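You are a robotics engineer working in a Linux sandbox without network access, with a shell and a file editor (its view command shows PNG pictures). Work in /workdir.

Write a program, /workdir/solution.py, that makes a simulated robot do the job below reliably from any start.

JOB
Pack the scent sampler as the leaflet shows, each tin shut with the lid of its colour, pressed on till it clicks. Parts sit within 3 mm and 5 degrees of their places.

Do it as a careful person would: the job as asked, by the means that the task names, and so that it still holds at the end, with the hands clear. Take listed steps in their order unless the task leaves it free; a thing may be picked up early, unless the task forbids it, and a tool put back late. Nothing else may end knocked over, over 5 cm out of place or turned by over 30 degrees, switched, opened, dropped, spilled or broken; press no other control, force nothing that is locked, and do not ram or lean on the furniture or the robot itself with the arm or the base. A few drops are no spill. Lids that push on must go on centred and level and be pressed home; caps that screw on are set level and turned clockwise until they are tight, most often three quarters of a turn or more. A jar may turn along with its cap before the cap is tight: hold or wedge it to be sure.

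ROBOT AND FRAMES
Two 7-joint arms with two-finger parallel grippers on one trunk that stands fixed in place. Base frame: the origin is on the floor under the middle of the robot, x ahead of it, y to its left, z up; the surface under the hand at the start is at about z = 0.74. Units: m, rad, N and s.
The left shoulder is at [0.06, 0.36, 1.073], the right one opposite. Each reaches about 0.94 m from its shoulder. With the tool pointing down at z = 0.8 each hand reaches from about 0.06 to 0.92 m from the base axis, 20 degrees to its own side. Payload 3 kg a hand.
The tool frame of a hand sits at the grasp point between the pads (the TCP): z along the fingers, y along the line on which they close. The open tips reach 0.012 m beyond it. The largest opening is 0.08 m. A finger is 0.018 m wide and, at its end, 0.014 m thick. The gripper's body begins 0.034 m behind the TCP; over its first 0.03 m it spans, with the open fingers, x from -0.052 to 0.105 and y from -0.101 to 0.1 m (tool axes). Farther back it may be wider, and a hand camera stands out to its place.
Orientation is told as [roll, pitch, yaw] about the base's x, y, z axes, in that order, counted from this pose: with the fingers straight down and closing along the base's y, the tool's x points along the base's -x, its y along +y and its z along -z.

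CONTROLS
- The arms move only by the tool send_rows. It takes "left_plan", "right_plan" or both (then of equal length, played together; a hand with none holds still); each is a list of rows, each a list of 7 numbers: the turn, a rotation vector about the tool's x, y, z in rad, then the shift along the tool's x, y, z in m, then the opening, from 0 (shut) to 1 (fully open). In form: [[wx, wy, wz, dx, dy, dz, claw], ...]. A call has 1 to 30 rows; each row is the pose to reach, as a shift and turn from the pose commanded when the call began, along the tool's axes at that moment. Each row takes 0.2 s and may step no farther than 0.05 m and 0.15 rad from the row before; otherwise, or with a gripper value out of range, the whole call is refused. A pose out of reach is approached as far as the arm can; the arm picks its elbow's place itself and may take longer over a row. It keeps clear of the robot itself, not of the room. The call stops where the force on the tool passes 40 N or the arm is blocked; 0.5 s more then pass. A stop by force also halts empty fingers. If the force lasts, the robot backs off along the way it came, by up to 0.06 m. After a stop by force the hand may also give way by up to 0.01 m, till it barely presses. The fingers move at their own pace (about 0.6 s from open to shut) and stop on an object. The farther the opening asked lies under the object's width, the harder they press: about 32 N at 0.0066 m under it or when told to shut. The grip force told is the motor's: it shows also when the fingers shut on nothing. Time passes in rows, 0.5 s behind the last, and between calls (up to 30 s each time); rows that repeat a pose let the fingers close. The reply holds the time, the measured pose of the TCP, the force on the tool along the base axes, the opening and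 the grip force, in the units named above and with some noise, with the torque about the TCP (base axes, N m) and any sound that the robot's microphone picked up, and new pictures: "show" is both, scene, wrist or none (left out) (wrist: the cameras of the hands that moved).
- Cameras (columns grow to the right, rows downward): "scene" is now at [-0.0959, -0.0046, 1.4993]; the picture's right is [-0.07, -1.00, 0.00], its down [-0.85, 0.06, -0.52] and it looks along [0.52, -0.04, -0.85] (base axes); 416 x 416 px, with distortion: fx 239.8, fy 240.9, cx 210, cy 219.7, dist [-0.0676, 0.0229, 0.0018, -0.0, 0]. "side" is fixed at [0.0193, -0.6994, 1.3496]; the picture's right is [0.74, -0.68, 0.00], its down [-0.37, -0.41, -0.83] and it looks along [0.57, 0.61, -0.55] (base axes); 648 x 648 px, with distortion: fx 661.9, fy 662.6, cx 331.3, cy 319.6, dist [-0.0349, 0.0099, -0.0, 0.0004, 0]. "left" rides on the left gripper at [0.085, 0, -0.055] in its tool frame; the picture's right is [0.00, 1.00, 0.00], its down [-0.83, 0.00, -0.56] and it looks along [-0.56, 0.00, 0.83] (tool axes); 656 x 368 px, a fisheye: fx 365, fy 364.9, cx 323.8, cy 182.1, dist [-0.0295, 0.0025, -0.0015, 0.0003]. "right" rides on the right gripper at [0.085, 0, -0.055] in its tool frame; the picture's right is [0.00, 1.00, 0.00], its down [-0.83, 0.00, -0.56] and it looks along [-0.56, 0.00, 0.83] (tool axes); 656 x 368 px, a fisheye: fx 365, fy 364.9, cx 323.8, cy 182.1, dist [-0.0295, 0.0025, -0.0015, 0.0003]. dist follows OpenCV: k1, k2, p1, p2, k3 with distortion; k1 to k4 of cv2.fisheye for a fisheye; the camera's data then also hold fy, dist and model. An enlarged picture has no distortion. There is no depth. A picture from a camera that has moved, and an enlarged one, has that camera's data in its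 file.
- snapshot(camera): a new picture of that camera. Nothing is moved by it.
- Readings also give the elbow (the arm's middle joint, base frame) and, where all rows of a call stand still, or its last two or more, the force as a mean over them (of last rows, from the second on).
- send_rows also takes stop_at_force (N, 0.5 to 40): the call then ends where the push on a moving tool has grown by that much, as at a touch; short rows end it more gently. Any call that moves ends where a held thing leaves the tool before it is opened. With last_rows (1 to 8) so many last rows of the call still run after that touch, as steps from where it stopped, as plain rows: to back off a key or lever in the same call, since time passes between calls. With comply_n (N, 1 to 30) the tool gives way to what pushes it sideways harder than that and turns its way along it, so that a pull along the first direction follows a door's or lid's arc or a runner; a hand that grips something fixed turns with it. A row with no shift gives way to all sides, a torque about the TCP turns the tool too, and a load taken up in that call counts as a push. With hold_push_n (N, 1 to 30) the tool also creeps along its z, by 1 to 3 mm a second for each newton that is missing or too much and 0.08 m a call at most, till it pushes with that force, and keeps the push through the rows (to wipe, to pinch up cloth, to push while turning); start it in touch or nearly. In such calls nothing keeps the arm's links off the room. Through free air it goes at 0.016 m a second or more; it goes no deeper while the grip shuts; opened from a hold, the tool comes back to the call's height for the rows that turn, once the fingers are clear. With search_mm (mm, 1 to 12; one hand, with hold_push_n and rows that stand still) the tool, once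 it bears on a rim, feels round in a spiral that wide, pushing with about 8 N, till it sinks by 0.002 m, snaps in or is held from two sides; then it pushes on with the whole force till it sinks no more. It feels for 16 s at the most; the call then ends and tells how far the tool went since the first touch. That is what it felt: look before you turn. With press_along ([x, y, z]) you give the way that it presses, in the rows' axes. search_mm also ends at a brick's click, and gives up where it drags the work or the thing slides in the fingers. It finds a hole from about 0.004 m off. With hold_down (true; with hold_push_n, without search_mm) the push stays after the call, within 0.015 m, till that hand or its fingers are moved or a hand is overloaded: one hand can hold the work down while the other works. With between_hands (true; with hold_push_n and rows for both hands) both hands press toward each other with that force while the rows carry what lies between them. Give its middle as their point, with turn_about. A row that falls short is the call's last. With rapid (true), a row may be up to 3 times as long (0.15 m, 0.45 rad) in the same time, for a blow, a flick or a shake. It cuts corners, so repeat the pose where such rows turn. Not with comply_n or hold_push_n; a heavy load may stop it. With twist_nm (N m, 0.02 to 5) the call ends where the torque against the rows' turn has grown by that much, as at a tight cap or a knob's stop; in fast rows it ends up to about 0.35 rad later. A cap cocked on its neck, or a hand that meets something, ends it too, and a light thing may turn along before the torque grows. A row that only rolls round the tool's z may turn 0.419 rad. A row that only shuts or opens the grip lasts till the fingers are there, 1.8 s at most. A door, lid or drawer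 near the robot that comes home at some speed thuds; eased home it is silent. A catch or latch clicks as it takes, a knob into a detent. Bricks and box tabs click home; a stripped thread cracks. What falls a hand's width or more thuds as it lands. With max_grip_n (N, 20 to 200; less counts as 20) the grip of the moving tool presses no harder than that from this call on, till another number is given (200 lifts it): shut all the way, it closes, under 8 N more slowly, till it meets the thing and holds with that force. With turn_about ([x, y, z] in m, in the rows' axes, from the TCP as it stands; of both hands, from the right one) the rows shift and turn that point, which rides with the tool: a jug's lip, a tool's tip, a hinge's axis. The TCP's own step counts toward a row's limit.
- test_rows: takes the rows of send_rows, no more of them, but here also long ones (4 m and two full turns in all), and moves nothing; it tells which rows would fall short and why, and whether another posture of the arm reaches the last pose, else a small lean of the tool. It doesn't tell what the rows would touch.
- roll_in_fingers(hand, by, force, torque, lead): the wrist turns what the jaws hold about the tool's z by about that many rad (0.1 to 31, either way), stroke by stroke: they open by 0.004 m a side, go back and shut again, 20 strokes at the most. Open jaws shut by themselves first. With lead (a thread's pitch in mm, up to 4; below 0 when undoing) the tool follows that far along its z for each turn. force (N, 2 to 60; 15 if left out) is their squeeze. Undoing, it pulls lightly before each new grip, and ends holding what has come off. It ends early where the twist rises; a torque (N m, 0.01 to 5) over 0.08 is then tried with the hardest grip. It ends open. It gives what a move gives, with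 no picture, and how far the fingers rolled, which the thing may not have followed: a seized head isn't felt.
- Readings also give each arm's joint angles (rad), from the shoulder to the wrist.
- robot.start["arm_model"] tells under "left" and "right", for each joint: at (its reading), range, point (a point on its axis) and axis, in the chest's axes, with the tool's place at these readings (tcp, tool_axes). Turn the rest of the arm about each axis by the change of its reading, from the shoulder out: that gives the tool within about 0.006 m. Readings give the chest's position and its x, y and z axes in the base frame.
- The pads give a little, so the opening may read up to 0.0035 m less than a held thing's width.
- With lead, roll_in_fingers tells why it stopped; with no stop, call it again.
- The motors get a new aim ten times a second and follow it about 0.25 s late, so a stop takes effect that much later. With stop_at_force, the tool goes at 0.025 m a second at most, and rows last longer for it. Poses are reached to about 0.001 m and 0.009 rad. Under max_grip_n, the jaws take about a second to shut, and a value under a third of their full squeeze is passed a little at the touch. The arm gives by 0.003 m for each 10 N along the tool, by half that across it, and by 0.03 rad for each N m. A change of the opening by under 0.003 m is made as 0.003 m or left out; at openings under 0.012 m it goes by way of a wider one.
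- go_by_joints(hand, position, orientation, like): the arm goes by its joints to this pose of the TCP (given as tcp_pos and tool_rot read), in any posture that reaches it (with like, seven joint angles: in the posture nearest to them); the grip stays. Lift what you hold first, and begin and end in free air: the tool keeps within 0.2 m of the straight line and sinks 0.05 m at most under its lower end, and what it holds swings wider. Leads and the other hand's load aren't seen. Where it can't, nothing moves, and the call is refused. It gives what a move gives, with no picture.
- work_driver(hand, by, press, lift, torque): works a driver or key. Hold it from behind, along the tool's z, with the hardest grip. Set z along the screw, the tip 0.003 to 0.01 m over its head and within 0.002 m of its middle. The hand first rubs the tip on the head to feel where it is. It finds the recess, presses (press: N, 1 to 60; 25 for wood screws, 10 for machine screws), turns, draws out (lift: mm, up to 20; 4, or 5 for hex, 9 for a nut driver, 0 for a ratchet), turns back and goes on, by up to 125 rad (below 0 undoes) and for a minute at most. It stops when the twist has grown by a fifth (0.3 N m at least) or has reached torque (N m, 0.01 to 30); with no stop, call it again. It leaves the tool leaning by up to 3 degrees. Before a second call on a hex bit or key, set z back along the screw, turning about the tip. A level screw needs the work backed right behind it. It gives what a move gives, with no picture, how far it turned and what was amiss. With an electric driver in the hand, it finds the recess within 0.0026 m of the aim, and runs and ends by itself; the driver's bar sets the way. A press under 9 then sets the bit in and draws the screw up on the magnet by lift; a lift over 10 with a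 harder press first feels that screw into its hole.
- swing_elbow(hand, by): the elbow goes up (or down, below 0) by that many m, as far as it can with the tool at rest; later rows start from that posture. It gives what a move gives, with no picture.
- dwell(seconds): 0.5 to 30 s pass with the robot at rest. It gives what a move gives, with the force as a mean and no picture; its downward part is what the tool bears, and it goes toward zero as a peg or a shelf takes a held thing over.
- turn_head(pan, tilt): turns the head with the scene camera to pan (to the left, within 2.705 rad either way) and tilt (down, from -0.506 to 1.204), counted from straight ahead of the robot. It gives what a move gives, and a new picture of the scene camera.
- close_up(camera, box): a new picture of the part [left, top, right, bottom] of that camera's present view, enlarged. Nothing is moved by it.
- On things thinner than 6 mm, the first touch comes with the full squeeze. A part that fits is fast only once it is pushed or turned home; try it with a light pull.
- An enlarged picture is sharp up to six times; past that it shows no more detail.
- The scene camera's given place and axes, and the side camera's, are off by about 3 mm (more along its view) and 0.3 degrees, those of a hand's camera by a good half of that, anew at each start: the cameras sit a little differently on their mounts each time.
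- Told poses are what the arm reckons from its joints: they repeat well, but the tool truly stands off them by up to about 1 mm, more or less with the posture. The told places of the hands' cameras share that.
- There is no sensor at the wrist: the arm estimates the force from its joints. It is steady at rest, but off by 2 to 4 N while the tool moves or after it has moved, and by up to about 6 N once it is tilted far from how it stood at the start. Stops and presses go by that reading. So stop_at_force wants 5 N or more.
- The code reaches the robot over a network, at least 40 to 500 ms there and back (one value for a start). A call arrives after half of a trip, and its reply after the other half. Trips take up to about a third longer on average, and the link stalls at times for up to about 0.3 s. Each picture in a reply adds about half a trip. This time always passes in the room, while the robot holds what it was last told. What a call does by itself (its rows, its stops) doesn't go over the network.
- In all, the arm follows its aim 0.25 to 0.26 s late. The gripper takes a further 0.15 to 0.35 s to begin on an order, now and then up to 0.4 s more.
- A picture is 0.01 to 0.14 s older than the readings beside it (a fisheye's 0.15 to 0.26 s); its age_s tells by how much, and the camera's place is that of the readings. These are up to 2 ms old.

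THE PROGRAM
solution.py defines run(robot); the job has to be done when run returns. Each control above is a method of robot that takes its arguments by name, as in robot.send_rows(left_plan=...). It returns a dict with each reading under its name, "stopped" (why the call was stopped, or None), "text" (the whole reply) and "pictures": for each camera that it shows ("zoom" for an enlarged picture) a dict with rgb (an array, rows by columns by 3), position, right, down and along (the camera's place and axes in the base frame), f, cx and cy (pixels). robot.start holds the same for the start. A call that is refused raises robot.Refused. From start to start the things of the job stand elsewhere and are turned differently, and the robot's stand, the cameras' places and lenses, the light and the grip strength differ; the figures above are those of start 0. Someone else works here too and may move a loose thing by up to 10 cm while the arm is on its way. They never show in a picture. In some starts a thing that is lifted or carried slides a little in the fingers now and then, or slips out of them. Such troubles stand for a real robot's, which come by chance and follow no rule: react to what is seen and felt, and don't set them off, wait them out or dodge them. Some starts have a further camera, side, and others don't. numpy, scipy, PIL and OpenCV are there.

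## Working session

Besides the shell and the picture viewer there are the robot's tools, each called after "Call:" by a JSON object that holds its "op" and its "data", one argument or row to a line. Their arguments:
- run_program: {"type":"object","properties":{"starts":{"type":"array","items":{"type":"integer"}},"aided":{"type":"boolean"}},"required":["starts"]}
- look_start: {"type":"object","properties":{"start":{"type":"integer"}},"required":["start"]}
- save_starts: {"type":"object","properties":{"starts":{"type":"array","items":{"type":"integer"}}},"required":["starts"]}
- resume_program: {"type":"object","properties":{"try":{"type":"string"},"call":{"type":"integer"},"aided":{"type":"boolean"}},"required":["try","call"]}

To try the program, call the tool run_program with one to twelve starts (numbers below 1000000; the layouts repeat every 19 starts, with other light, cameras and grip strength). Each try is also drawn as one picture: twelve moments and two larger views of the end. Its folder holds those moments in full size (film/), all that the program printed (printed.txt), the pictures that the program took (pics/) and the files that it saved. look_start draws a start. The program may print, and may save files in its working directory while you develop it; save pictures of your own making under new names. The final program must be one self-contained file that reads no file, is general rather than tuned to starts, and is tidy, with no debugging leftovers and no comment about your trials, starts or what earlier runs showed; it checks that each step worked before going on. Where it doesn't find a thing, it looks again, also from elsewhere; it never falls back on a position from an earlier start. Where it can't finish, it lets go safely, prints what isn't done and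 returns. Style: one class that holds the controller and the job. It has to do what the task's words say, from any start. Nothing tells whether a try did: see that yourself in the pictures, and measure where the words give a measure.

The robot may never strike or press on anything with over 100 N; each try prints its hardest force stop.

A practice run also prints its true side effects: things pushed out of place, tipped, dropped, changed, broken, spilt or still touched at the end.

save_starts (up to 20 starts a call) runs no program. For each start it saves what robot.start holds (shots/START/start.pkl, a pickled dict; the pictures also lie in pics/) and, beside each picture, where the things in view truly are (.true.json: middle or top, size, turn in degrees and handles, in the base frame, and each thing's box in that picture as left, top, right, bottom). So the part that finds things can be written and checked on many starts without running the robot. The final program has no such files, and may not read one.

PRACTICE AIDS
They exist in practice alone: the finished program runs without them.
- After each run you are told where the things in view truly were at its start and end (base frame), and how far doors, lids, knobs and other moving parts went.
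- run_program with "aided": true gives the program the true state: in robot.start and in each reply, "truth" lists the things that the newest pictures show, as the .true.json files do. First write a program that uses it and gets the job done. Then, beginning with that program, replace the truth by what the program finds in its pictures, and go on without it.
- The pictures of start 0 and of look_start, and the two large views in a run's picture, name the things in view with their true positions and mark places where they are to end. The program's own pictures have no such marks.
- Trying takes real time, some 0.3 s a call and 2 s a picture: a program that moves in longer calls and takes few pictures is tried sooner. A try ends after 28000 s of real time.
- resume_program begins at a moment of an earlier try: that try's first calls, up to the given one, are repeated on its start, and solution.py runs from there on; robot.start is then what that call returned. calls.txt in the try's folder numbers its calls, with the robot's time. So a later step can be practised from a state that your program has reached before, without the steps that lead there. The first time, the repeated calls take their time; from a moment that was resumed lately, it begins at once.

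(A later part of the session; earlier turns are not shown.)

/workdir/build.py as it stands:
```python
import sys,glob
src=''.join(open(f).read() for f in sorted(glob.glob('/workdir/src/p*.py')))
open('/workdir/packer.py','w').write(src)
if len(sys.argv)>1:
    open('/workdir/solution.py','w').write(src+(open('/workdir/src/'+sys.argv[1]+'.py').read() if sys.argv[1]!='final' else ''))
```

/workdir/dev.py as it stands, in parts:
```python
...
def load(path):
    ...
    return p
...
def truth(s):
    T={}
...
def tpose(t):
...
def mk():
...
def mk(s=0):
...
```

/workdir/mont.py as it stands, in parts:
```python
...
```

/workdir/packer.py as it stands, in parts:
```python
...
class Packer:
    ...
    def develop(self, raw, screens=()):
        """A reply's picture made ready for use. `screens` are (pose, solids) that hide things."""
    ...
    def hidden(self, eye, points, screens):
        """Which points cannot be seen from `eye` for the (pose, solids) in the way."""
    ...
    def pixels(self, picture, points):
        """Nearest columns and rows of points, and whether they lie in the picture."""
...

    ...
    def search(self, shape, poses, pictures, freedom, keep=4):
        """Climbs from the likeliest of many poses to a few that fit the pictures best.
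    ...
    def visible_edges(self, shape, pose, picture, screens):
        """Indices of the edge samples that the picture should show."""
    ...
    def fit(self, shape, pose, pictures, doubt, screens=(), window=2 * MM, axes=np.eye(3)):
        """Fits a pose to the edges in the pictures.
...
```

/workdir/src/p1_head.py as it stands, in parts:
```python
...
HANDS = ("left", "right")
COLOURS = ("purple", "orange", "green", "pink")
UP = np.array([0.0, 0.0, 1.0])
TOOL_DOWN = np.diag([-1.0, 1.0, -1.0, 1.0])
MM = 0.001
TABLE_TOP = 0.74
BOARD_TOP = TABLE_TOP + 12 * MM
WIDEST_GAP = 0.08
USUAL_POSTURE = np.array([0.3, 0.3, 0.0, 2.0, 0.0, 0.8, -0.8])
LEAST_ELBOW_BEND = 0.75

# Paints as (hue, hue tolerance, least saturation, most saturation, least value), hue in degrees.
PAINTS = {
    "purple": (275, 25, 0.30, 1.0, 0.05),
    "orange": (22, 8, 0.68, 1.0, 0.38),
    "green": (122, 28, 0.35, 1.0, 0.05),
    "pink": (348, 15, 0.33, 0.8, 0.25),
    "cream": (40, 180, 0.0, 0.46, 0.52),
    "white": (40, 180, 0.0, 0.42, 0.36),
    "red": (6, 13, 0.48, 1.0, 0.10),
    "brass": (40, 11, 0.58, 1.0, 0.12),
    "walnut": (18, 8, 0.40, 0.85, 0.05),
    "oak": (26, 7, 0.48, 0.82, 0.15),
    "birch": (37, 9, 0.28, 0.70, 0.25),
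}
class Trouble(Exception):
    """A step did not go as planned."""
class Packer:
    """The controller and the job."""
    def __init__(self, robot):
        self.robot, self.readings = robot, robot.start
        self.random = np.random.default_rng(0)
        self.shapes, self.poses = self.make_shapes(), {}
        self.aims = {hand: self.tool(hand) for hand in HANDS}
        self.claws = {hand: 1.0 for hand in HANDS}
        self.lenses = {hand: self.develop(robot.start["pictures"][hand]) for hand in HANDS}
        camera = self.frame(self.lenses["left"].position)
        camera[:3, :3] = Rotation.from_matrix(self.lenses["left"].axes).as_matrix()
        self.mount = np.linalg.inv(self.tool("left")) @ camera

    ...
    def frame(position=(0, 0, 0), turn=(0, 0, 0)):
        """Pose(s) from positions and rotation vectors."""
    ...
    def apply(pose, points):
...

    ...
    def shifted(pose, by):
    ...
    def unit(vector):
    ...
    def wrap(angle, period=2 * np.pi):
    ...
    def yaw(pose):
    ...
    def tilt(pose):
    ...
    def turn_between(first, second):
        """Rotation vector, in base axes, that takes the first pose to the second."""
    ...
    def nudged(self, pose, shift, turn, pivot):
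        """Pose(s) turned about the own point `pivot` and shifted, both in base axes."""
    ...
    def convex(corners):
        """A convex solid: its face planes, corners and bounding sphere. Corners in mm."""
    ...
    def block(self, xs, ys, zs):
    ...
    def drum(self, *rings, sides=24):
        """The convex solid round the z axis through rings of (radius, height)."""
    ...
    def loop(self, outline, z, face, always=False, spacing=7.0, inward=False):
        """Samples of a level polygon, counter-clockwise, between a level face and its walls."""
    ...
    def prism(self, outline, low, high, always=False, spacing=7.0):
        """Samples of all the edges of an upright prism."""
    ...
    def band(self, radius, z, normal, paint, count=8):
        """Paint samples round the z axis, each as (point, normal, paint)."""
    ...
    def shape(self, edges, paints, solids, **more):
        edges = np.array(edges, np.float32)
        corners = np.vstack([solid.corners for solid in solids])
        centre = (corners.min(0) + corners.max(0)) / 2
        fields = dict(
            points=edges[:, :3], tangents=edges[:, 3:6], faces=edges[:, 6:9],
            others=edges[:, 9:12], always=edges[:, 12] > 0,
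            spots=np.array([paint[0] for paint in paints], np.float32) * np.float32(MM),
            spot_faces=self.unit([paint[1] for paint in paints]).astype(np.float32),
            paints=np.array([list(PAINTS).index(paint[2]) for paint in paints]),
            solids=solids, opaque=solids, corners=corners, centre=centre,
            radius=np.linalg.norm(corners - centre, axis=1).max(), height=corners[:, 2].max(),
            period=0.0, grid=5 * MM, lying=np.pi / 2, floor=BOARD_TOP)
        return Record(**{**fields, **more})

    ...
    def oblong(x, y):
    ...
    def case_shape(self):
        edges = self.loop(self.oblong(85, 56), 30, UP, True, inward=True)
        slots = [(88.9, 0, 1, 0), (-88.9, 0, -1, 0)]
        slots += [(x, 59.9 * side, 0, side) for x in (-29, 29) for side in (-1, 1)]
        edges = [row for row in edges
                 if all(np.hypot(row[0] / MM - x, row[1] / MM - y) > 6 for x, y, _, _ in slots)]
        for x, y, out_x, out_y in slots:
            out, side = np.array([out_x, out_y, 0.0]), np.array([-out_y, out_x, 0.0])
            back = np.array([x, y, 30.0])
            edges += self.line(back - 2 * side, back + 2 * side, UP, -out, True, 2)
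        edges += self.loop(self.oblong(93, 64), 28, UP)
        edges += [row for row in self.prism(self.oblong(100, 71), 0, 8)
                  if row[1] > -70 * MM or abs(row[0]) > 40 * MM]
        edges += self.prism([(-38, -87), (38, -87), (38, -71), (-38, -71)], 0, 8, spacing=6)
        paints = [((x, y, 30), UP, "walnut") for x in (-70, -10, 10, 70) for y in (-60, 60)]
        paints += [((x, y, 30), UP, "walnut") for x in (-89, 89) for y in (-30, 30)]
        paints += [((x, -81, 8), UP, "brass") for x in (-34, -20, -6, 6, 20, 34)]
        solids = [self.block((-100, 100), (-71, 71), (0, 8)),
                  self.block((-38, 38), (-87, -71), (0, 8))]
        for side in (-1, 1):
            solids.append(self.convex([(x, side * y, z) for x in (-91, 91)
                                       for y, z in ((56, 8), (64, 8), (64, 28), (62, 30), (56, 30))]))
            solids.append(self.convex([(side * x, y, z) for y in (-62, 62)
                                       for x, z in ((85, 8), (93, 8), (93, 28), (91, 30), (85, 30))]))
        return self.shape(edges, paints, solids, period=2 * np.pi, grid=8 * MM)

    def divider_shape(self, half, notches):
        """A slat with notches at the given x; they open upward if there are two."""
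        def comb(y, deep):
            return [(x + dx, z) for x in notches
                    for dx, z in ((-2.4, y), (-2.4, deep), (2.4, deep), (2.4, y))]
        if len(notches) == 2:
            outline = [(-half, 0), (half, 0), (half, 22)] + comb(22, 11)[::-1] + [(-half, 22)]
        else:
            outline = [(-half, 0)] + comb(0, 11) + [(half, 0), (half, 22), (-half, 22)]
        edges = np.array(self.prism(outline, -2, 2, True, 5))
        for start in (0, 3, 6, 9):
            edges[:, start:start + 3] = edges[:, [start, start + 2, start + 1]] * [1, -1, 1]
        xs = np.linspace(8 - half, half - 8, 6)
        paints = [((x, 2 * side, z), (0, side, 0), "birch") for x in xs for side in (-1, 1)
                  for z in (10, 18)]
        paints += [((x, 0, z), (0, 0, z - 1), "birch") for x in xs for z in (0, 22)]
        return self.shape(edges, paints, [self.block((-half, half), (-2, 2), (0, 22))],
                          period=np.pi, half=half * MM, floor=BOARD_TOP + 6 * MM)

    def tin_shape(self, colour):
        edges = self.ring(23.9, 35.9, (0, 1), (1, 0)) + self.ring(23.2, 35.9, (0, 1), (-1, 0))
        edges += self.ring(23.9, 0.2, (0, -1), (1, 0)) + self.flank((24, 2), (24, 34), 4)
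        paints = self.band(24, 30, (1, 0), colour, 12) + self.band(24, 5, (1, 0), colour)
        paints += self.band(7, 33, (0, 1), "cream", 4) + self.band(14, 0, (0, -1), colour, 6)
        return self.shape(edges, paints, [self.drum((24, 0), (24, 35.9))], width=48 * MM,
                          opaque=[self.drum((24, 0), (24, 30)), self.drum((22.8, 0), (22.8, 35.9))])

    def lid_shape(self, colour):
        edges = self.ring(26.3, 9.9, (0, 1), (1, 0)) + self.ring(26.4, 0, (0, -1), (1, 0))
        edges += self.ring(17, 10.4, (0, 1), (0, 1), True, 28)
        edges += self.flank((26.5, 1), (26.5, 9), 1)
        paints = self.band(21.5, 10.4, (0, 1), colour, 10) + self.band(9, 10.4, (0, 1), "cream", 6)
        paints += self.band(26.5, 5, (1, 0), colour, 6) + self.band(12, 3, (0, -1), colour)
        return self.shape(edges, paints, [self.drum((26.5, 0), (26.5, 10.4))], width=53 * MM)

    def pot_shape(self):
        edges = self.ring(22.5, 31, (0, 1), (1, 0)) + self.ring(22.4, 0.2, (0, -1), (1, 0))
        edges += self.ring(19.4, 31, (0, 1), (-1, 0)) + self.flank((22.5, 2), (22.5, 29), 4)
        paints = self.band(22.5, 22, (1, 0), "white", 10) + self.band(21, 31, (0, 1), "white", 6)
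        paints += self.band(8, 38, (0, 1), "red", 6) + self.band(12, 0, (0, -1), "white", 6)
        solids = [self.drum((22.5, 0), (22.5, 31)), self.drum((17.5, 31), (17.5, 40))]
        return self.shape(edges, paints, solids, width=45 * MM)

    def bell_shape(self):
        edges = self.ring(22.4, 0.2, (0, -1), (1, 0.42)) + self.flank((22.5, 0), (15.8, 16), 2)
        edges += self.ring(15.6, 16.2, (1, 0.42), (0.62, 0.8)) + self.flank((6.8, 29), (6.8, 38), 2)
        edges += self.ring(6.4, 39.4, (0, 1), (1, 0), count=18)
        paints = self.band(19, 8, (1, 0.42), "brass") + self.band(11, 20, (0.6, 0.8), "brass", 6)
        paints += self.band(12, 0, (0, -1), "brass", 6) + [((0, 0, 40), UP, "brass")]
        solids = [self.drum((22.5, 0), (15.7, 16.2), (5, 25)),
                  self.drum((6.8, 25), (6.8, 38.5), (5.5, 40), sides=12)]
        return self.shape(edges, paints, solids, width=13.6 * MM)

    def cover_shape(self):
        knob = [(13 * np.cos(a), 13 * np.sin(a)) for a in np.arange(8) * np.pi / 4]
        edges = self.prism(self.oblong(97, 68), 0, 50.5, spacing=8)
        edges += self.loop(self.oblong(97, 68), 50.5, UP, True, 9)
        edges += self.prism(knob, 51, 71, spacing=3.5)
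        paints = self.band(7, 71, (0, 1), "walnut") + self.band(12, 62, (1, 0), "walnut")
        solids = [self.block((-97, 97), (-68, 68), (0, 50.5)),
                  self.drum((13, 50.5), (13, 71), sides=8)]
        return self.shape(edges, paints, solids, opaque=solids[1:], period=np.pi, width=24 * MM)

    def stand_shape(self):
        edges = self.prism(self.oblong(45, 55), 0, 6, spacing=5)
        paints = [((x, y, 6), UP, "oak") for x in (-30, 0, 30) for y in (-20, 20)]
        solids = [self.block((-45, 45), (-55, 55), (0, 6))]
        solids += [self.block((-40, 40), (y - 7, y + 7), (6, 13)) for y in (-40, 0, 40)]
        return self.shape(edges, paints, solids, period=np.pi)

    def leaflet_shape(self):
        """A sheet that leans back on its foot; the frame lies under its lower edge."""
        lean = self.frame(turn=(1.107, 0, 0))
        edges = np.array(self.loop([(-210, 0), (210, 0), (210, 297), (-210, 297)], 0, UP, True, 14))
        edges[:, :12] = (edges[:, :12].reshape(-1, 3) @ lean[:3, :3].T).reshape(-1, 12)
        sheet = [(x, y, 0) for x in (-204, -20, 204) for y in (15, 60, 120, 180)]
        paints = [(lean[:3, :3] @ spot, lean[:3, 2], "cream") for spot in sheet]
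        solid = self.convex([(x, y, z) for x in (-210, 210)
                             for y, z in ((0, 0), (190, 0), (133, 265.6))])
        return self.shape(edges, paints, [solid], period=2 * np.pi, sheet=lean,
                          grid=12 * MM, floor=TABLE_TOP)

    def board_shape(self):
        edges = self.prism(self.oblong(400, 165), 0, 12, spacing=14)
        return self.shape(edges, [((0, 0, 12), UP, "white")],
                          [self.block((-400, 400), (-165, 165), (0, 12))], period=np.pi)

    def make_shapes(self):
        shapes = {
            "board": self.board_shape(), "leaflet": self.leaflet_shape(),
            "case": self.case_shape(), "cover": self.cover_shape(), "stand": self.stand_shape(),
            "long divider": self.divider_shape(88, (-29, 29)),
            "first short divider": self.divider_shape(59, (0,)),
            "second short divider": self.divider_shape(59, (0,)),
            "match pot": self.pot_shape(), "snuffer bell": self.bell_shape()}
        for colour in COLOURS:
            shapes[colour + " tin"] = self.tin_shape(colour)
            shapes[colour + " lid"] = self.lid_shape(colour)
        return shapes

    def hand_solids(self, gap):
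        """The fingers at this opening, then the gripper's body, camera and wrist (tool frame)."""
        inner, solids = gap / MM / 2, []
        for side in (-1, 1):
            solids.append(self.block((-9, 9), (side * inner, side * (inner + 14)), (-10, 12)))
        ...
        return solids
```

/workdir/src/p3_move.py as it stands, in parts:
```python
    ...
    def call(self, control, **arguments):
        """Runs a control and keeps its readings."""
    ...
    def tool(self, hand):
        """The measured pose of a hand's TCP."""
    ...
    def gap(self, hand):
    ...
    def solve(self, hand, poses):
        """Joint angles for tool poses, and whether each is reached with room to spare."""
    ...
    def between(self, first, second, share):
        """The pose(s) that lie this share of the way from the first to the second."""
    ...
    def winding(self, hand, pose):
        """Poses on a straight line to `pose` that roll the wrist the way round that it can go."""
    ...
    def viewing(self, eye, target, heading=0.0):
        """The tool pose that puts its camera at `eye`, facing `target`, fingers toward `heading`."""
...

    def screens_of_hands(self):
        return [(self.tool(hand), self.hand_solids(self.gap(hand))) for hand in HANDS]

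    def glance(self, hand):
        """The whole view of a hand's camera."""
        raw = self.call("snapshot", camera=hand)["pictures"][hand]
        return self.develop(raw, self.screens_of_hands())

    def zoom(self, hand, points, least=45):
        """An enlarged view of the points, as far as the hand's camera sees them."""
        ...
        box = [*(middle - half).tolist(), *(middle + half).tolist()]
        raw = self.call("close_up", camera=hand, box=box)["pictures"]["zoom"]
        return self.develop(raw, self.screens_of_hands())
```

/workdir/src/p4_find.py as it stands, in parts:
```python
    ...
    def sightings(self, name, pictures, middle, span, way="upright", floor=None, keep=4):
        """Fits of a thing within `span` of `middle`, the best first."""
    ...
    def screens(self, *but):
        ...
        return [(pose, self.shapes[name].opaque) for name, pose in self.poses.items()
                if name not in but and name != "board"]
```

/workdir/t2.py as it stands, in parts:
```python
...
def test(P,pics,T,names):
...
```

```bash
cd /workdir; python - <<'EOF'
s=open('src/p1_head.py').read()
def rep(a,b):
    global s
    assert s.count(a)==1,(a,s.count(a)); s=s.replace(a,b)
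rep('''    "white": (40, 180, 0.0, 0.42, 0.36),
''','''    "white": (40, 180, 0.0, 0.42, 0.36),
    "plain": (40, 180, 0.0, 0.36, 0.02),
''')
rep('''    "oak": (26, 7, 0.48, 0.82, 0.15),
''','')
rep('self.loop(self.oblong(85, 56), 30','self.loop(self.oblong(85.2, 56.2), 30')
rep('[(88.9, 0, 1, 0), (-88.9, 0, -1, 0)]','[(89.4, 0, 1, 0), (-89.4, 0, -1, 0)]')
rep('59.9 * side','60.4 * side')
rep('self.loop(self.oblong(93, 64), 28, UP)','self.loop(self.oblong(93.2, 64.1), 28, UP)')
rep('self.prism(self.oblong(100, 71), 0, 8)\n','self.prism(self.oblong(100, 71), 0.6, 8)\n')
rep('(-38, -71)], 0, 8, spacing=6)','(-38, -71)], 0.4, 8.2, spacing=6)')
i=s.index('    def cover_shape'); j=s.index('    def leaflet_shape')
s=s[:i]+'''    def cover_shape(self):
        knob = [(12.7 * np.cos(a), 12.7 * np.sin(a)) for a in np.arange(8) * np.pi / 4]
        edges = self.prism(self.oblong(97, 68), 0, 49, spacing=8)
        edges += self.loop(self.oblong(97, 68), 49, UP, True, 9)
        edges += self.prism(knob, 50, 71, spacing=3.5)
        paints = self.band(7, 71, (0, 1), "walnut") + self.band(12, 62, (1, 0), "walnut")
        paints += self.band(42, 49, (0, 1), "plain", 12)
        solids = [self.block((-97, 97), (-68, 68), (0, 49)), self.drum((13, 49), (13, 71), sides=8)]
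        return self.shape(edges, paints, solids, opaque=solids[1:], period=np.pi,
                          holds=self.holds((0, 0, 57.5), 24, LEANS),
                          spins=np.arange(1, 16, 2) * np.pi / 8)

    def stand_shape(self):
        solids = [self.block((-45, 45), (-55, 55), (0, 6))]
        solids += [self.block((-40, 40), (y - 7, y + 7), (6, 13)) for y in (-40, 0, 40)]
        return self.shape(self.prism(self.oblong(45, 55), 0, 6), [((0, 20, 6), UP, "walnut")], solids)

'''+s[j:]
i=s.index('    def board_shape'); j=s.index('    def make_shapes')
s=s[:i]+s[j:]
rep('"board": self.board_shape(), "leaflet"','"leaflet"')
i=s.index('    def hand_solids')
s=s[:i]+'''    def holds(self, bite, width, leans, depth=7.5):
        """Ways to pinch a thing across its y at the point `bite`, `depth` mm beyond the TCP."""
        return [Record(width=width * MM, lean=abs(lean),
                       grasp=self.frame(np.multiply(bite, MM), (0, lean, 0)) @ TOOL_DOWN
                       @ self.frame((0, 0, -depth * MM))) for lean in np.radians(leans)]

    def hand_shape(self):
        """A finger at no opening and the rest of the hand, as solids and as surface points."""
        finger = [self.block((-9, 9), (0, 14), (-10, 12)),
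                  self.convex([(x, y, z) for x in (-11, 11)
                               for y, z in ((4, -8), (16, -2), (28, -36), (4, -36))])]
        body = [self.block((-52, 52), (-101, 101), (-110, -34)),
                self.block((52, 107), (-28, 28), (-110, -34)),
                self.drum((62, -300), (62, -110), sides=12)]
        return Record(finger=finger, body=body, finger_skin=self.skin(finger, 3 * MM),
                      body_skin=self.skin(body, 16 * MM))

    @staticmethod
    def skin(solids, spacing):
        """Points about `spacing` apart on the surfaces of solids."""
        clouds = []
        for solid in solids:
            kept = [solid.corners]
            for a, b, c in solid.corners[ConvexHull(solid.corners).simplices]:
                count = int(max(np.linalg.norm([b - a, c - a, c - b], axis=1)) / spacing * 2) + 2
                u, v = np.meshgrid(*[np.linspace(0, 1, count)] * 2)
                kept.append((a + u[..., None] * (b - a) + v[..., None] * (c - a))[u + v <= 1.0001])
            points = np.vstack(kept)
            first = np.unique(np.rint(points / spacing), axis=0, return_index=True)[1]
            clouds += [solid.corners, points[first]]
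        return np.vstack(clouds)

    def hand_screens(self, pose, gap):
        """The fingers at an opening, as (pose, solids)."""
        return [(pose @ self.frame(turn=UP * angle) @ self.frame((0, gap / 2, 0)), self.hand.finger)
                for angle in (0, np.pi)]

    def hand_points(self, gap):
        """Points on both fingers at an opening, in the tool frame."""
        points = self.hand.finger_skin + [0, gap / 2, 0]
        return np.vstack([points, points * [1, -1, 1]])
'''
rep("        self.shapes, self.poses = self.make_shapes(), {}\n","        self.shapes, self.hand = self.make_shapes(), self.hand_shape()\n        self.poses = {}\n")
rep("floor=BOARD_TOP)\n","floor=BOARD_TOP,\n            spins=np.arange(24) * np.pi / 12, skin=self.skin(solids, 8 * MM))\n")
rep("LEAST_ELBOW_BEND = 0.75\n","LEAST_ELBOW_BEND = 0.75\nLEANS = (0, -12, 12, -24, 24)\nSTEEP_LEANS = (-45, -60, -75, -90, -105, -120, -135, 45, 60, 75, 90, 105, 120, 135)\n")
rep('''        return self.shape(edges, paints, [self.block((-half, half), (-2, 2), (0, 22))],
''','''        ahead = 15 if len(notches) == 2 else -16
        holds = [hold for x in (-ahead, ahead) for hold in self.holds((x, 0, 16), 4, LEANS)]
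        return self.shape(edges, paints, [self.block((-half, half), (-2, 2), (0, 22))],
                          holds=holds, spins=np.array([0, np.pi]),
''')
rep('''        return self.shape(edges, paints, [self.drum((24, 0), (24, 35.9))], width=48 * MM,
''','''        holds = self.holds((0, 0, 31.5), 48, LEANS) + self.holds((0, 0, 19), 48, STEEP_LEANS, 4)
        return self.shape(edges, paints, [self.drum((24, 0), (24, 35.9))], holds=holds,
''')
rep("[self.drum((26.5, 0), (26.5, 10.4))], width=53 * MM)","[self.drum((26.5, 0), (26.5, 10.4))],\n                          holds=self.holds((0, 0, 7), 53, LEANS))")
rep("        return self.shape(edges, paints, solids, width=45 * MM)","        holds = self.holds((0, 0, 28.5), 45, LEANS) + self.holds((0, 0, 17), 45, STEEP_LEANS, 4)\n        return self.shape(edges, paints, solids, holds=holds)")
rep("        return self.shape(edges, paints, solids, width=13.6 * MM)","        holds = self.holds((0, 0, 33), 13, LEANS + STEEP_LEANS, 7)\n        return self.shape(edges, paints, solids, holds=holds, lying=1.96)")
open('src/p1_head.py','w').write(s)
s=open('src/p3_move.py').read()
rep('''        return [(self.tool(hand), self.hand_solids(self.gap(hand))) for hand in HANDS]
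''','''        return [screen for hand in HANDS for screen in self.hand_screens(self.tool(hand), self.gap(hand))]
''')
open('src/p3_move.py','w').write(s)
s=open('src/p4_find.py').read()
rep(' if name not in but and name != "board"]',' if name not in but]')
open('src/p4_find.py','w').write(s)
EOF
python build.py; cat > t4.py <<'EOF'
from t2 import *
import sys
P=mk(2); print(len(P.hand.finger_skin),len(P.hand.body_skin))
C='runs/010_start21/pics/'; T=pickle.load(open('runs/010_start21/truth.pkl','rb'))
names=['case','cover','long divider','first short divider','match pot','snuffer bell']+[c+k for k in(' tin',' lid') for c in('purple','orange','green','pink')]
for fs in (['003_left','007_right'],['004_zoom','006_zoom','008_zoom','009_zoom']):
    pics=[P.develop(load(C+f)) for f in fs]
    o=test(P,pics,T,names)
    print('%.1fs'%sum(x[4] for x in o),' '.join('%s%s %d/%d'%(n[:2]+n.split()[-1][:1],'' if v>0.8 else '(%d)'%(v*10),g*100,b*100)+('T' if tl else '')+('!' if b>=g and v>0.8 else '') for n,v,g,b,dt,tl,f in o),flush=True)
for s in range(19):
    P=mk(s); pics=[P.develop(P.robot.start['pictures'][h],P.screens_of_hands()) for h in('left','right')]
    o=test(P,pics,truth(s),['cover']); f=P.sightings('leaflet',pics,(0.82,-0.1),(0.15,0.3)); t=[t for t in truth(s) if 'leaflet' in t['name']]
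    print(s,'cover %.1f %.2f/%.2f'%o[0][1:4],'leaflet',[(np.round(P.apply(r.pose,P.shapes['leaflet'].centre[None])[0],3).tolist(),round(np.degrees(P.yaw(r.pose))),round(r.score,2)) for r in f[:1]],[(x['centre'],x['yaw']) for x in t])
EOF
python t4.py | sed 's/np.float64//g'
```

```text
663 954
9.2s cac 68/48 coc 49/34 lod 64/52 fid 71/65 map 67/45 snb 67/43 put 51/51T ort 77/34 grt 74/53 pit 75/48 pul 83/34 orl 45/28 grl 68/31 pil 82/25
17.9s cac 66/45 coc 44/0 lod 68/59 fid 68/62 map 78/25 snb 66/29 put 45/52T! ort 79/28 grt 73/56 pit 72/41 pul 81/29 orl 39/28 grl 74/31 pil 77/25
0 cover 1.0 0.52/0.33 leaflet [([0.84, -0.177, 0.872], -85, 0.82)] []
1 cover 0.9 0.35/0.35 leaflet [([0.918, -0.015, 0.872], -94, 0.65)] []
2 cover 1.0 0.61/0.40 leaflet [([0.939, -0.182, 0.876], -87, 0.75)] []
3 cover 0.7 0.63/0.32 leaflet [([0.853, -0.01, 0.874], -87, 0.74)] [([0.854, -0.009, 0.873], -87.0)]
4 cover 0.9 0.30/0.00 leaflet [([0.981, -0.113, 0.873], -92, 0.79)] []
5 cover 0.9 0.67/0.39 leaflet [([0.819, -0.091, 0.873], -89, 0.65)] []
6 cover 0.6 0.00/0.42 leaflet [([0.975, -0.276, 0.872], -91, 0.76)] []
7 cover 1.0 0.69/0.40 leaflet [([0.882, -0.034, 0.873], -94, 0.8)] []
8 cover 0.8 0.00/0.37 leaflet [([0.847, -0.092, 0.87], -89, 0.71)] []
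9 cover 0.9 0.47/0.00 leaflet [([0.947, -0.29, 0.874], -95, 0.86)] []
10 cover 0.7 0.00/0.41 leaflet [([1.01, -0.175, 0.871], -95, 0.83)] []
11 cover 1.0 0.60/0.36 leaflet [([0.872, -0.012, 0.871], -88, 0.72)] []
12 cover 0.9 0.56/0.44 leaflet [([0.896, -0.027, 0.877], -99, 0.89)] []
13 cover 1.0 0.66/0.35 leaflet [([0.861, -0.101, 0.874], -91, 0.66)] []
14 cover 1.0 0.41/0.41 leaflet [([1.001, 0.043, 0.873], -88, 0.64)] []
15 cover 1.0 0.63/0.31 leaflet [([0.956, -0.097, 0.872], -81, 0.63)] []
16 cover 1.0 0.63/0.38 leaflet [([0.828, -0.08, 0.871], -89, 0.74)] []
17 cover 1.0 0.53/0.30 leaflet [([0.954, -0.121, 0.876], -103, 0.76)] []
18 cover 1.0 0.53/0.27 leaflet [([0.979, -0.061, 0.872], -88, 0.59)] []
```

```bash
cd /workdir; python - <<'EOF'
s=open('src/p1_head.py').read()
def rep(a,b):
    global s
    assert s.count(a)==1,(a,s.count(a)); s=s.replace(a,b)
i=s.index('    def holds('); j=s.index('    def hand_shape')
s=s[:i]+'''    def holds(self, bite, width, leans, depth=7.5, rise=0.0, penalty=0.0):
        """Ways to pinch a thing across its y at the point `bite`, `depth` mm beyond the TCP.

        With `rise`, leaning fingers bite higher, so that their corners reach no lower.
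        """
        return [Record(width=width * MM, penalty=penalty,
                       grasp=self.frame((bite + UP * rise * abs(np.sin(lean))) * MM, (0, lean, 0))
                       @ TOOL_DOWN @ self.frame((0, 0, -depth * MM))) for lean in np.radians(leans)]

'''+s[j:]
rep('''        holds = [hold for x in (-ahead, ahead) for hold in self.holds((x, 0, 16), 4, LEANS)]
''','''        holds = self.holds((-ahead, 0, 16), 4, LEANS) + self.holds((ahead, 0, 16), 4, LEANS, penalty=1)
''')
rep("self.holds((0, 0, 57.5), 24, LEANS)","self.holds((0, 0, 57.5), 24, LEANS, rise=8)")
rep("self.holds((0, 0, 7), 53, LEANS)","self.holds((0, 0, 7), 53, LEANS, rise=8)")
rep("self.holds((0, 0, 28.5), 45, LEANS) + self.holds((0, 0, 17), 45, STEEP_LEANS, 4)","self.holds((0, 0, 28.5), 45, LEANS, rise=4)\n        holds += self.holds((0, 0, 17), 45, STEEP_LEANS, 4)")
rep('"orange": (22, 8, 0.68, 1.0, 0.38)','"orange": (26, 11, 0.62, 1.0, 0.36)')
rep('''MM = 0.001
''','''MM = 0.001

# The leaflet's plan in the order of its steps: what each part goes on, and its x, y, z (mm) and
# turn (degrees) there.
CELLS = {"purple": (-58, 29), "orange": (58, 29), "green": (58, -29), "pink": (-58, -29)}
PLAN = {
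    "long divider": ("case", 0, 0, 8, 0),
    "first short divider": ("case", -29, 0, 8, 90),
    "second short divider": ("case", 29, 0, 8, 90),
    **{colour + " tin": ("case", x, y, 8, 0) for colour, (x, y) in CELLS.items()},
    **{colour + " lid": (colour + " tin", 0, 0, 29.2, 0) for colour in CELLS},
    "match pot": ("case", 0, -29, 8, 0),
    "snuffer bell": ("case", 0, 29, 8, 0),
    "cover": ("case", 0, 0, 8, 0),
}

''')
rep('COLOURS = ("purple", "orange", "green", "pink")\n','')
rep('for colour in COLOURS:','for colour in CELLS:')
open('src/p1_head.py','w').write(s)
EOF
cat > src/p5_plan.py <<'EOF'

    # ------------------------------------------------------------------ planning

    def clearance(self, poses, points, but=(), floor=BOARD_TOP):
        """For each pose, how far its points stay from the floor and the known things."""
        cloud = self.apply(poses.astype(np.float32), points.astype(np.float32))
        least = np.minimum(cloud[..., 2].min(1) - floor, 0.04)
        cloud = cloud.reshape(-1, 3)
        for name, pose in self.poses.items():
            shape = self.shapes[name]
            corners = self.apply(pose, shape.corners)
            near = np.flatnonzero(((cloud > corners.min(0) - 0.04)
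                                   & (cloud < corners.max(0) + 0.04)).all(1))
            if name not in but and len(near):
                local = self.apply(np.linalg.inv(pose), cloud[near])
                depths = [(local @ s.planes[:, :3].T + s.planes[:, 3]).max(1) for s in shape.solids]
                np.minimum.at(least, near // len(points), np.min(depths, 0))
        return least

    def awkwardness(self, hand, tools):
        """The cost of tool poses for lean and wrist roll; infinite where they are out of reach."""
        joints, reached = self.solve(hand, tools)
        lean = np.pi - self.tilt(tools)
        cost = 2 * lean + 0.1 * joints[:, 6] ** 2 + 0.5 * np.maximum(0, 1.2 - joints[:, 3])
        return np.where(reached, cost, np.inf)

    def options(self, hand, name, pose, tip=0.0):
        """The tool poses of all holds and spins on a thing at `pose`, their cost and room.

        With `tip`, the thing is tipped that far about the line on which the fingers close.
        """
        shape = self.shapes[name]
        tipped = self.frame(turn=(0, tip, 0))
        tipped[2, 3] = -self.apply(tipped, shape.corners)[:, 2].min()
        spun = pose @ self.frame(turn=shape.spins[:, None] * UP) @ tipped
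        tools = np.array([spun @ hold.grasp for hold in shape.holds])
        cost, room = np.full(tools.shape[:2], np.inf), np.zeros(tools.shape[:2])
        fair = (tools[..., 2, 2] < -0.5) & (np.abs(tools[..., 2, 1]) < 0.45)
        if fair.any():
            cost[fair] = self.awkwardness(hand, tools[fair])
        floor = min(BOARD_TOP, self.apply(pose, shape.corners)[:, 2].min() + MM)
        carried = self.riders(name)
        for k, hold in enumerate(shape.holds):
            fair = np.isfinite(cost[k])
            if fair.any():
                fingers = self.hand_points(hold.width + LEAST_SPARE)
                room[k, fair] = np.minimum(
                    self.clearance(tools[k, fair], fingers, carried, floor),
                    self.clearance(tools[k, fair], self.hand.body_skin, carried, floor) - 2 * MM)
                cost[k] += hold.penalty + 4 * np.abs(tools[k, :, 2, 1])
        cost += np.where(room > 1.2 * MM, np.maximum(0, 1 - room / (5 * MM)), np.inf)
        return Record(hand=hand, tools=tools, cost=cost, room=room)

    def riders(self, name):
        """A thing and what moves with it."""
        if name.endswith("lid") and name in self.packed:
            return [name, PLAN[name][0]]
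        return [name]

    def best_move(self, name, picks, drops, shifts):
        """The cheapest way to take a thing by one of `picks` and leave it by one of `drops`.

        `shifts` tells by how many spins the two may differ.
        """
        best = Record(cost=np.inf)
        for pick, drop in zip(picks, drops):
            for shift in shifts:
                ends = np.roll(drop.tools, -shift, 1)
                turn = np.arccos(np.clip((pick.tools[..., :3, 0] * ends[..., :3, 0]).sum(-1), -1, 1))
                cost = pick.cost + np.roll(drop.cost, -shift, 1) + 0.1 * turn
                cost += 0.3 * (pick.hand != self.working)
                k = np.unravel_index(np.argmin(cost), cost.shape)
                if cost[k] < best.cost:
                    best = Record(cost=cost[k], hand=pick.hand, pick=pick.tools[k], drop=ends[k],
                                  width=self.shapes[name].holds[k[0]].width, room=pick.room[k],
                                  drop_room=np.roll(drop.room, -shift, 1)[k])
        return best

    def goal(self, name):
        base, x, y, z, turn = PLAN[name]
        return self.poses[base] @ self.frame(np.array([x, y, z]) * MM, np.radians(turn) * UP)

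    def free_spots(self, name, near):
        """Level poses on the board with room for a thing, by their distance from the points `near`."""
        shape, outline = self.shapes[name], self.board_outline
        grid = np.stack(np.meshgrid(np.arange(0.3, 0.9, 0.015), np.arange(-0.7, 0.6, 0.015),
                                    [BOARD_TOP]), -1).reshape(-1, 3)
        grid = grid[(grid[:, :2] @ outline[:, :2].T + outline[:, 2]).max(1) < -shape.radius / 2]
        spots = self.frame(grid, UP * (self.yaw(self.poses[name]) if shape.period else 0))
        room = self.clearance(spots, shape.skin, [name], -np.inf)
        cost = sum(np.linalg.norm(grid - point, axis=1) for point in near) - 4 * room
        cost[room < 12 * MM] = np.inf
        while np.isfinite(cost.min()):
            k = np.argmin(cost)
            yield spots[k]
            cost[np.linalg.norm(grid - grid[k], axis=1) < 0.05] = np.inf

    def route(self, name):
        """The next move of a thing: to its place, or to a spot from where it can get there."""
        shape, here, goal = self.shapes[name], self.poses[name], self.goal(name)
        count, upright = len(shape.spins), self.tilt(here) < 0.12
        if shape.period:
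            shifts = [0, count // 2]
        else:
            shifts = [0] if name in self.labelled else range(count)
        picks = [self.options(hand, name, here) for hand in HANDS]
        drops = [self.options(hand, name, goal) for hand in HANDS]
        if not all(np.isfinite([o.cost for o in options]).any() for options in (picks, drops)):
            raise Trouble(f"no hand can get at the {name} or its place")
        direct = self.best_move(name, picks, drops, shifts)
        direct.final = True
        best = direct if upright or shape.period else Record(cost=np.inf)
        for tried, spot in enumerate(self.free_spots(name, (here[:3, 3], goal[:3, 3]))):
            if best.cost < 3.5 + tried or tried > 20:
                break
            rests = [self.options(hand, name, spot) for hand in HANDS]
            for tip in (0,) if self.tilt(here) < 0.7 else (0, -0.3, 0.3, -0.6, 0.6):
                stops = rests if not tip else [self.options(hand, name, spot, tip) for hand in HANDS]
                for k in [0] if shape.period else range(count):
                    move = self.best_move(name, picks, stops, [k])
                    onward = self.best_move(name, rests, drops, [shift - k for shift in shifts])
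                    move.cost += 2.5 + 6 * abs(tip) + min(onward.cost, np.inf if upright else 6)
                    if move.cost < best.cost:
                        best, move.final = move, False
        if not np.isfinite(best.cost):
            raise Trouble(f"there is no way to bring the {name} to its place")
        return best

    def vantage(self, point, distance, earlier=(), hands=HANDS, subject=()):
        """A hand and tool pose to look at a point from, on another side than the `earlier` eyes."""
        views = [(heading, slant) for heading in np.arange(16) * np.pi / 8 for slant in (0.3, 0.6, 0.85)]
        ways = np.array([[np.cos(h) * np.sin(s), np.sin(h) * np.sin(s), -np.cos(s)] for h, s in views])
        eyes = point - distance * ways
        tools = np.array([self.viewing(eye, point, view[0]) for eye, view in zip(eyes, views)])
        points = np.vstack([self.hand_points(WIDEST_GAP)[::5], self.hand.body_skin])
        cost = np.where(self.clearance(tools, points) > 0.025, 0.0, np.inf)
        cost += [2.0 * self.hidden(eye, point[None], self.screens(*subject))[0] for eye in eyes]
        for eye in earlier:
            cost += 6 * np.maximum(0, ways @ self.unit(point - eye) - 0.5) ** 2 / 0.25
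        costs = np.array([cost + self.awkwardness(hand, tools) + (hand != self.working)
                          for hand in hands])
        hand, view = np.unravel_index(np.argmin(costs), costs.shape)
        if np.isfinite(costs[hand, view]):
            return hands[hand], tools[view]
        if distance > 0.5:
            raise Trouble("there is nowhere to look from")
        return self.vantage(point, distance + 0.06, earlier, hands, subject)

    def crossing(self, hand, target, points, but, margin):
        """The lowest way across to above `target` on which the tool's `points` keep clear."""
        start = self.aims[hand]
        middles = self.winding(hand, target)[:-1] or [self.between(start, target, 0.5)]
        inward = self.unit((self.shoulders[hand] - middles[0][:3, 3]) * [1, 1, 0])
        lowest = max(start[2, 3], target[2, 3])
        tries = [(rise, detour) for rise in np.arange(0, 0.3, 0.012) for detour in (0, 0.06, 0.14)]
        for rise, detour in sorted(tries, key=lambda pair: pair[0] + 0.6 * pair[1]):
            way = [start, *(self.shifted(pose, inward * detour) for pose in middles), target]
            way = [self.shifted(pose, UP * (lowest + rise - pose[2, 3])) for pose in way]
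            steps = np.concatenate([self.between(a, b, np.linspace(0, 1, 9))
                                    for a, b in zip(way, way[1:])])
            if self.clearance(steps, points, but).min() > margin:
                return way
        raise Trouble("the way is blocked")
EOF
cat > src/p6_job.py <<'EOF'

    # ------------------------------------------------------------------ keeping track

    def place_of(self, name):
        return self.apply(self.poses[name], self.shapes[name].centre[None])[0]

    def outline_of(self, name):
        return self.apply(self.poses[name], self.shapes[name].corners)

    def update(self, name, pose):
        """Notes a thing's pose; what is packed on it goes along."""
        if name in self.poses:
            change = pose @ np.linalg.inv(self.poses[name])
            for other in self.packed:
                if PLAN[other][0] == name:
                    self.update(other, change @ self.poses[other])
        if not self.shapes[name].period and self.tilt(pose) > 0.12:
            across = self.unit(np.cross(UP, pose[:3, 2]) + [0, 1e-6, 0])
            pose = pose.copy()
            pose[:3, 0], pose[:3, 1] = np.cross(across, pose[:3, 2]), across
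            self.labelled.discard(name)
        self.poses[name] = pose

    def is_taken(self, name, pose):
        """Whether another known thing fills the room of a thing at `pose`."""
        shape = self.shapes[name]
        others = [name, "stand", "leaflet", "cover", *self.lost]
        others += [PLAN[name][0]] if name.endswith("lid") else []
        others += [other for other in self.packed if name == "case" or PLAN[other][0] == name]
        if name.endswith("divider"):
            return any(other.endswith("divider") and other not in others
                       and np.abs(self.apply(np.linalg.inv(self.poses[other]), pose[None, :3, 3])[0]
                                  / [0.07, 0.008, 0.02]).max() < 1
                       and abs(self.poses[other][:3, 0] @ pose[:3, 0]) > 0.9 for other in self.poses)
        inner = shape.centre + (shape.skin - shape.centre) * 0.6
        return name != "cover" and self.clearance(pose[None], inner, others, -np.inf)[0] < -1.5 * MM

    def seek(self, name, pictures, middle, span, ways=("upright", "leaning")):
        """The best sighting of a thing within `span` of `middle`, trying the ways in turn."""
        shape, best = self.shapes[name], Record(score=0.0)
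        for way in ways:
            if best.score < shape.sure + 0.12:
                for sighting in self.sightings(name, pictures, middle, span, way):
                    sighting.score -= 0.06 * (way != "upright")
                    if sighting.score > best.score and not self.is_taken(name, sighting.pose):
                        best = sighting
        return best

    def refit(self, name, pictures, doubt, axes=np.eye(3), loose=None):
        """Fits a thing near its known pose; within the doubt `loose` too, if that fits better."""
        shape, pose, screens = self.shapes[name], self.poses[name], self.screens(name)
        best = self.fit(shape, pose, pictures, doubt, screens, axes=axes)
        if loose is not None and best.edges < 0.85:
            freedom = np.abs(np.kron(np.eye(2), axes)) @ loose / 2
            for start in [pose, *self.search(shape, pose[None], pictures, freedom, 2)]:
                other = self.fit(shape, start, pictures, loose, screens, 3 * MM, axes)
                other.score -= 0.06
                best = other if other.score > best.score else best
        return best

    def follow(self, name, pictures):
        """Measures a resting thing near its known pose. Returns whether it is there."""
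        spin = 0.03 if self.shapes[name].period else 1e-6
        swing = min(0.15, 0.005 / self.shapes[name].radius)
        if self.tilt(self.poses[name]) < 0.03:
            doubt = [4 * MM, 4 * MM, 0.4 * MM, 0.002, 0.002, spin]
        else:
            doubt = [4 * MM, 4 * MM, 2 * MM, swing / 2, swing / 2, spin]
        loose = np.array([6 * MM, 6 * MM, 4 * MM, swing, swing, 2 * spin])
        sighting = self.refit(name, pictures, doubt, loose=loose)
        if sighting.score > self.shapes[name].sure:
            self.update(name, sighting.pose)
        return sighting.score > self.shapes[name].sure

    def review(self, picture, but=()):
        """Looks whether the loose things in a picture are still where they were."""
        for name in [name for name in self.poses if name not in (*self.packed, *but, "stand")]:
            shape, pose, screens = self.shapes[name], self.poses[name], self.screens(name)
            showing = self.showing(shape, pose[None], picture)[0].sum()
            if len(self.visible_edges(shape, pose, picture, screens)) < 0.7 * showing:
                continue
            there = self.fit(shape, pose, [picture], [3 * MM] * 3 + [0.01] * 3, screens, 3 * MM)
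            if there.score < 0.7 * shape.sure:
                sighting = self.seek(name, [picture], self.place_of(name)[:2], 0.13, ["upright"])
                if sighting.score > shape.sure + 0.05:
                    self.labelled.discard(name)
                    self.update(name, sighting.pose)

    def survey(self, names):
        """Looks over the whole table, from more places if need be, till the things are found."""
        pictures, self.lost = [], set(names)
        for rounds in SURVEY_VIEWS:
            for hand, side in zip(HANDS, (1, -1)):
                for x, y, z, ahead in rounds:
                    self.travel(hand, self.viewing([x, side * y - 0.06, z],
                                                   [ahead, side * y - 0.06, BOARD_TOP]), WIDEST_GAP)
                    pictures.append(self.glance(hand))
            for name in [name for name in names if name in self.lost]:
                middle, span = ((0.85, -0.1), (0.25, 0.35)) if name == "leaflet" else WORKING_AREA
                ways = ["upright"] + ["leaning", "fallen"] * (name in PLAN)
                sighting = self.seek(name, pictures[-4:], middle, span, ways)
                if sighting.score > self.shapes[name].sure - 0.05:
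                    self.update(name, sighting.pose)
                    self.lost.discard(name)
            if not self.lost:
                return
        raise Trouble("not found: " + ", ".join(sorted(self.lost)))

    def look_at(self, point, distance, earlier=(), hands=HANDS, subject=()):
        hand, tool = self.vantage(point, distance, earlier, hands, subject)
        self.travel(hand, tool, WIDEST_GAP)
        return hand

    def locate(self, name):
        """Looks at a thing from close by; if it has gone, looks round for it."""
        for _ in range(3):
            if name not in self.lost:
                distance = 0.15 + self.shapes[name].radius
                hand = self.look_at(self.place_of(name), distance, subject=[name])
                self.review(self.glance(hand), [name])
                pictures = [self.zoom(hand, self.outline_of(name))]
                if self.follow(name, pictures) and self.tilt(self.poses[name]) < 0.03:
                    return pictures
                hand = self.look_at(self.place_of(name), distance, [pictures[0].position], subject=[name])
                pictures.append(self.zoom(hand, self.outline_of(name)))
                if self.follow(name, pictures):
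                    return pictures
            self.look_round(name)
        raise Trouble(f"the {name} cannot be made out")

    def look_round(self, name):
        """Finds a thing that was moved or dropped near where it was last known."""
        middle, pictures = self.place_of(name) * [1, 1, 0] + UP * (BOARD_TOP + 0.02), []
        self.labelled.discard(name)
        self.packed.discard(name)
        del self.poses[name]
        for _ in range(3):
            hand = self.look_at(middle, 0.3, [picture.position for picture in pictures])
            pictures.append(self.zoom(hand, middle + 0.15 * np.array([[1, 1, 0], [-1, -1, 0], [1, -1, 0], [-1, 1, 0]])))
            self.review(pictures[-1])
            if len(pictures) > 1:
                ways = ["upright"] + ["leaning", "fallen"] * (name in PLAN)
                sighting = self.seek(name, pictures, middle[:2], 0.14, ways)
                if sighting.score > self.shapes[name].sure:
                    self.lost.discard(name)
                    return self.update(name, sighting.pose)
        return self.survey([name])

    def label_votes(self, name, picture):
        """For every third degree round a tin, whether its label (+) or its paint (-) shows."""
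        pose, angles = self.poses[name], np.radians(np.arange(0, 360, 3))
        outs = np.column_stack([np.cos(angles), np.sin(angles), 0 * angles])
        points = pose[:3, 3] + (outs * 24.1 + np.array([5, 29, 12, 14, 20, 22])[:, None, None] * UP) * MM
        columns, rows, inside = self.pixels(picture, points)
        tints = picture.tone[rows, columns] - picture.tone[rows, columns].mean(-1, keepdims=True)
        columns, rows, _ = self.pixels(picture, pose[:3, 3] + (outs * 9 + 33 * UP) * MM)
        wax = np.median(picture.tone[rows, columns], 0)
        paint = tints[:2].mean(0)
        contrast = wax - wax.mean() - paint
        share = np.median(((tints[2:] - paint) * contrast).sum(-1), 0) / ((contrast ** 2).sum(-1) + 0.01)
        shown = inside.all(0) & ((outs * self.unit(picture.position - points[3])).sum(1) > 0.17)
        shown &= ~self.hidden(picture.position, points[0], picture.screens + self.screens(name))
        return np.clip(4 * (share - 0.42), -1, 1) * shown

    def read_label(self, name, pictures):
        """Turns a tin's frame to its label, looking from more sides till the label is seen."""
        window = np.where(np.abs(self.wrap(np.arange(0, 360, 3), 360)) <= LABEL_HALF_ANGLE, 1.0, 0.0)
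        for _ in range(4):
            votes = sum(self.label_votes(name, picture) for picture in pictures)
            scores = np.array([np.roll(window, k) @ votes for k in range(len(votes))])
            likely = np.exp(1j * np.radians(3 * np.flatnonzero(scores > scores.max() - 1.5)))
            if abs(likely.mean()) > 0.997 and scores.max() > 3:
                self.labelled.add(name)
                self.poses[name] = self.frame(self.poses[name][:3, 3],
                                              UP * (np.angle(likely.mean()) + np.pi / 2))
                return
            hand = self.look_at(self.place_of(name), 0.18, [p.position for p in pictures], subject=[name])
            pictures.append(self.zoom(hand, self.outline_of(name)))
            if not self.follow(name, pictures[-1:]):
                raise Trouble(f"the {name} has moved")

    def calibrate(self, hand):
        """Finds how a hand's camera sits on its mount by measuring the case from three sides."""
        for _ in range(3):
            eyes, rates, seen = [], [], []
            for _ in range(3):
                self.look_at(self.place_of("case"), 0.22, eyes, [hand], ["case"])
                picture = self.zoom(hand, self.outline_of("case"))
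                sighting = self.refit("case", [picture], [5 * MM] * 3 + [0.002, 0.002, 0.03])
                eyes.append(picture.position)
                rates.append(np.hstack([self.tool(hand)[:3, :3], -np.eye(3)[:, :2]]))
                seen.append(UP * BOARD_TOP - sighting.pose[:3, 3])
                if sighting.score < self.shapes["case"].sure:
                    break
            else:
                rates, seen = np.vstack(rates), np.concatenate(seen)
                answer = np.linalg.solve(rates.T @ rates + np.diag([0.03] * 3 + [0, 0]), rates.T @ seen)
                if np.abs(rates @ answer - seen).max() < 2 * MM:
                    self.camera_shifts[hand] += answer[:3]
                    return
            self.locate("case")
        raise Trouble("the case cannot be measured")

    # ------------------------------------------------------------------ handling

    def travel(self, hand, target, gap=None, settle=True):
        """Takes a hand up, across and down to `target`, with the other one out of the way."""
        if self.working not in (hand, None):
            other, self.working = self.working, None
            self.travel(other, self.parks[other], settle=False)
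        self.working = hand
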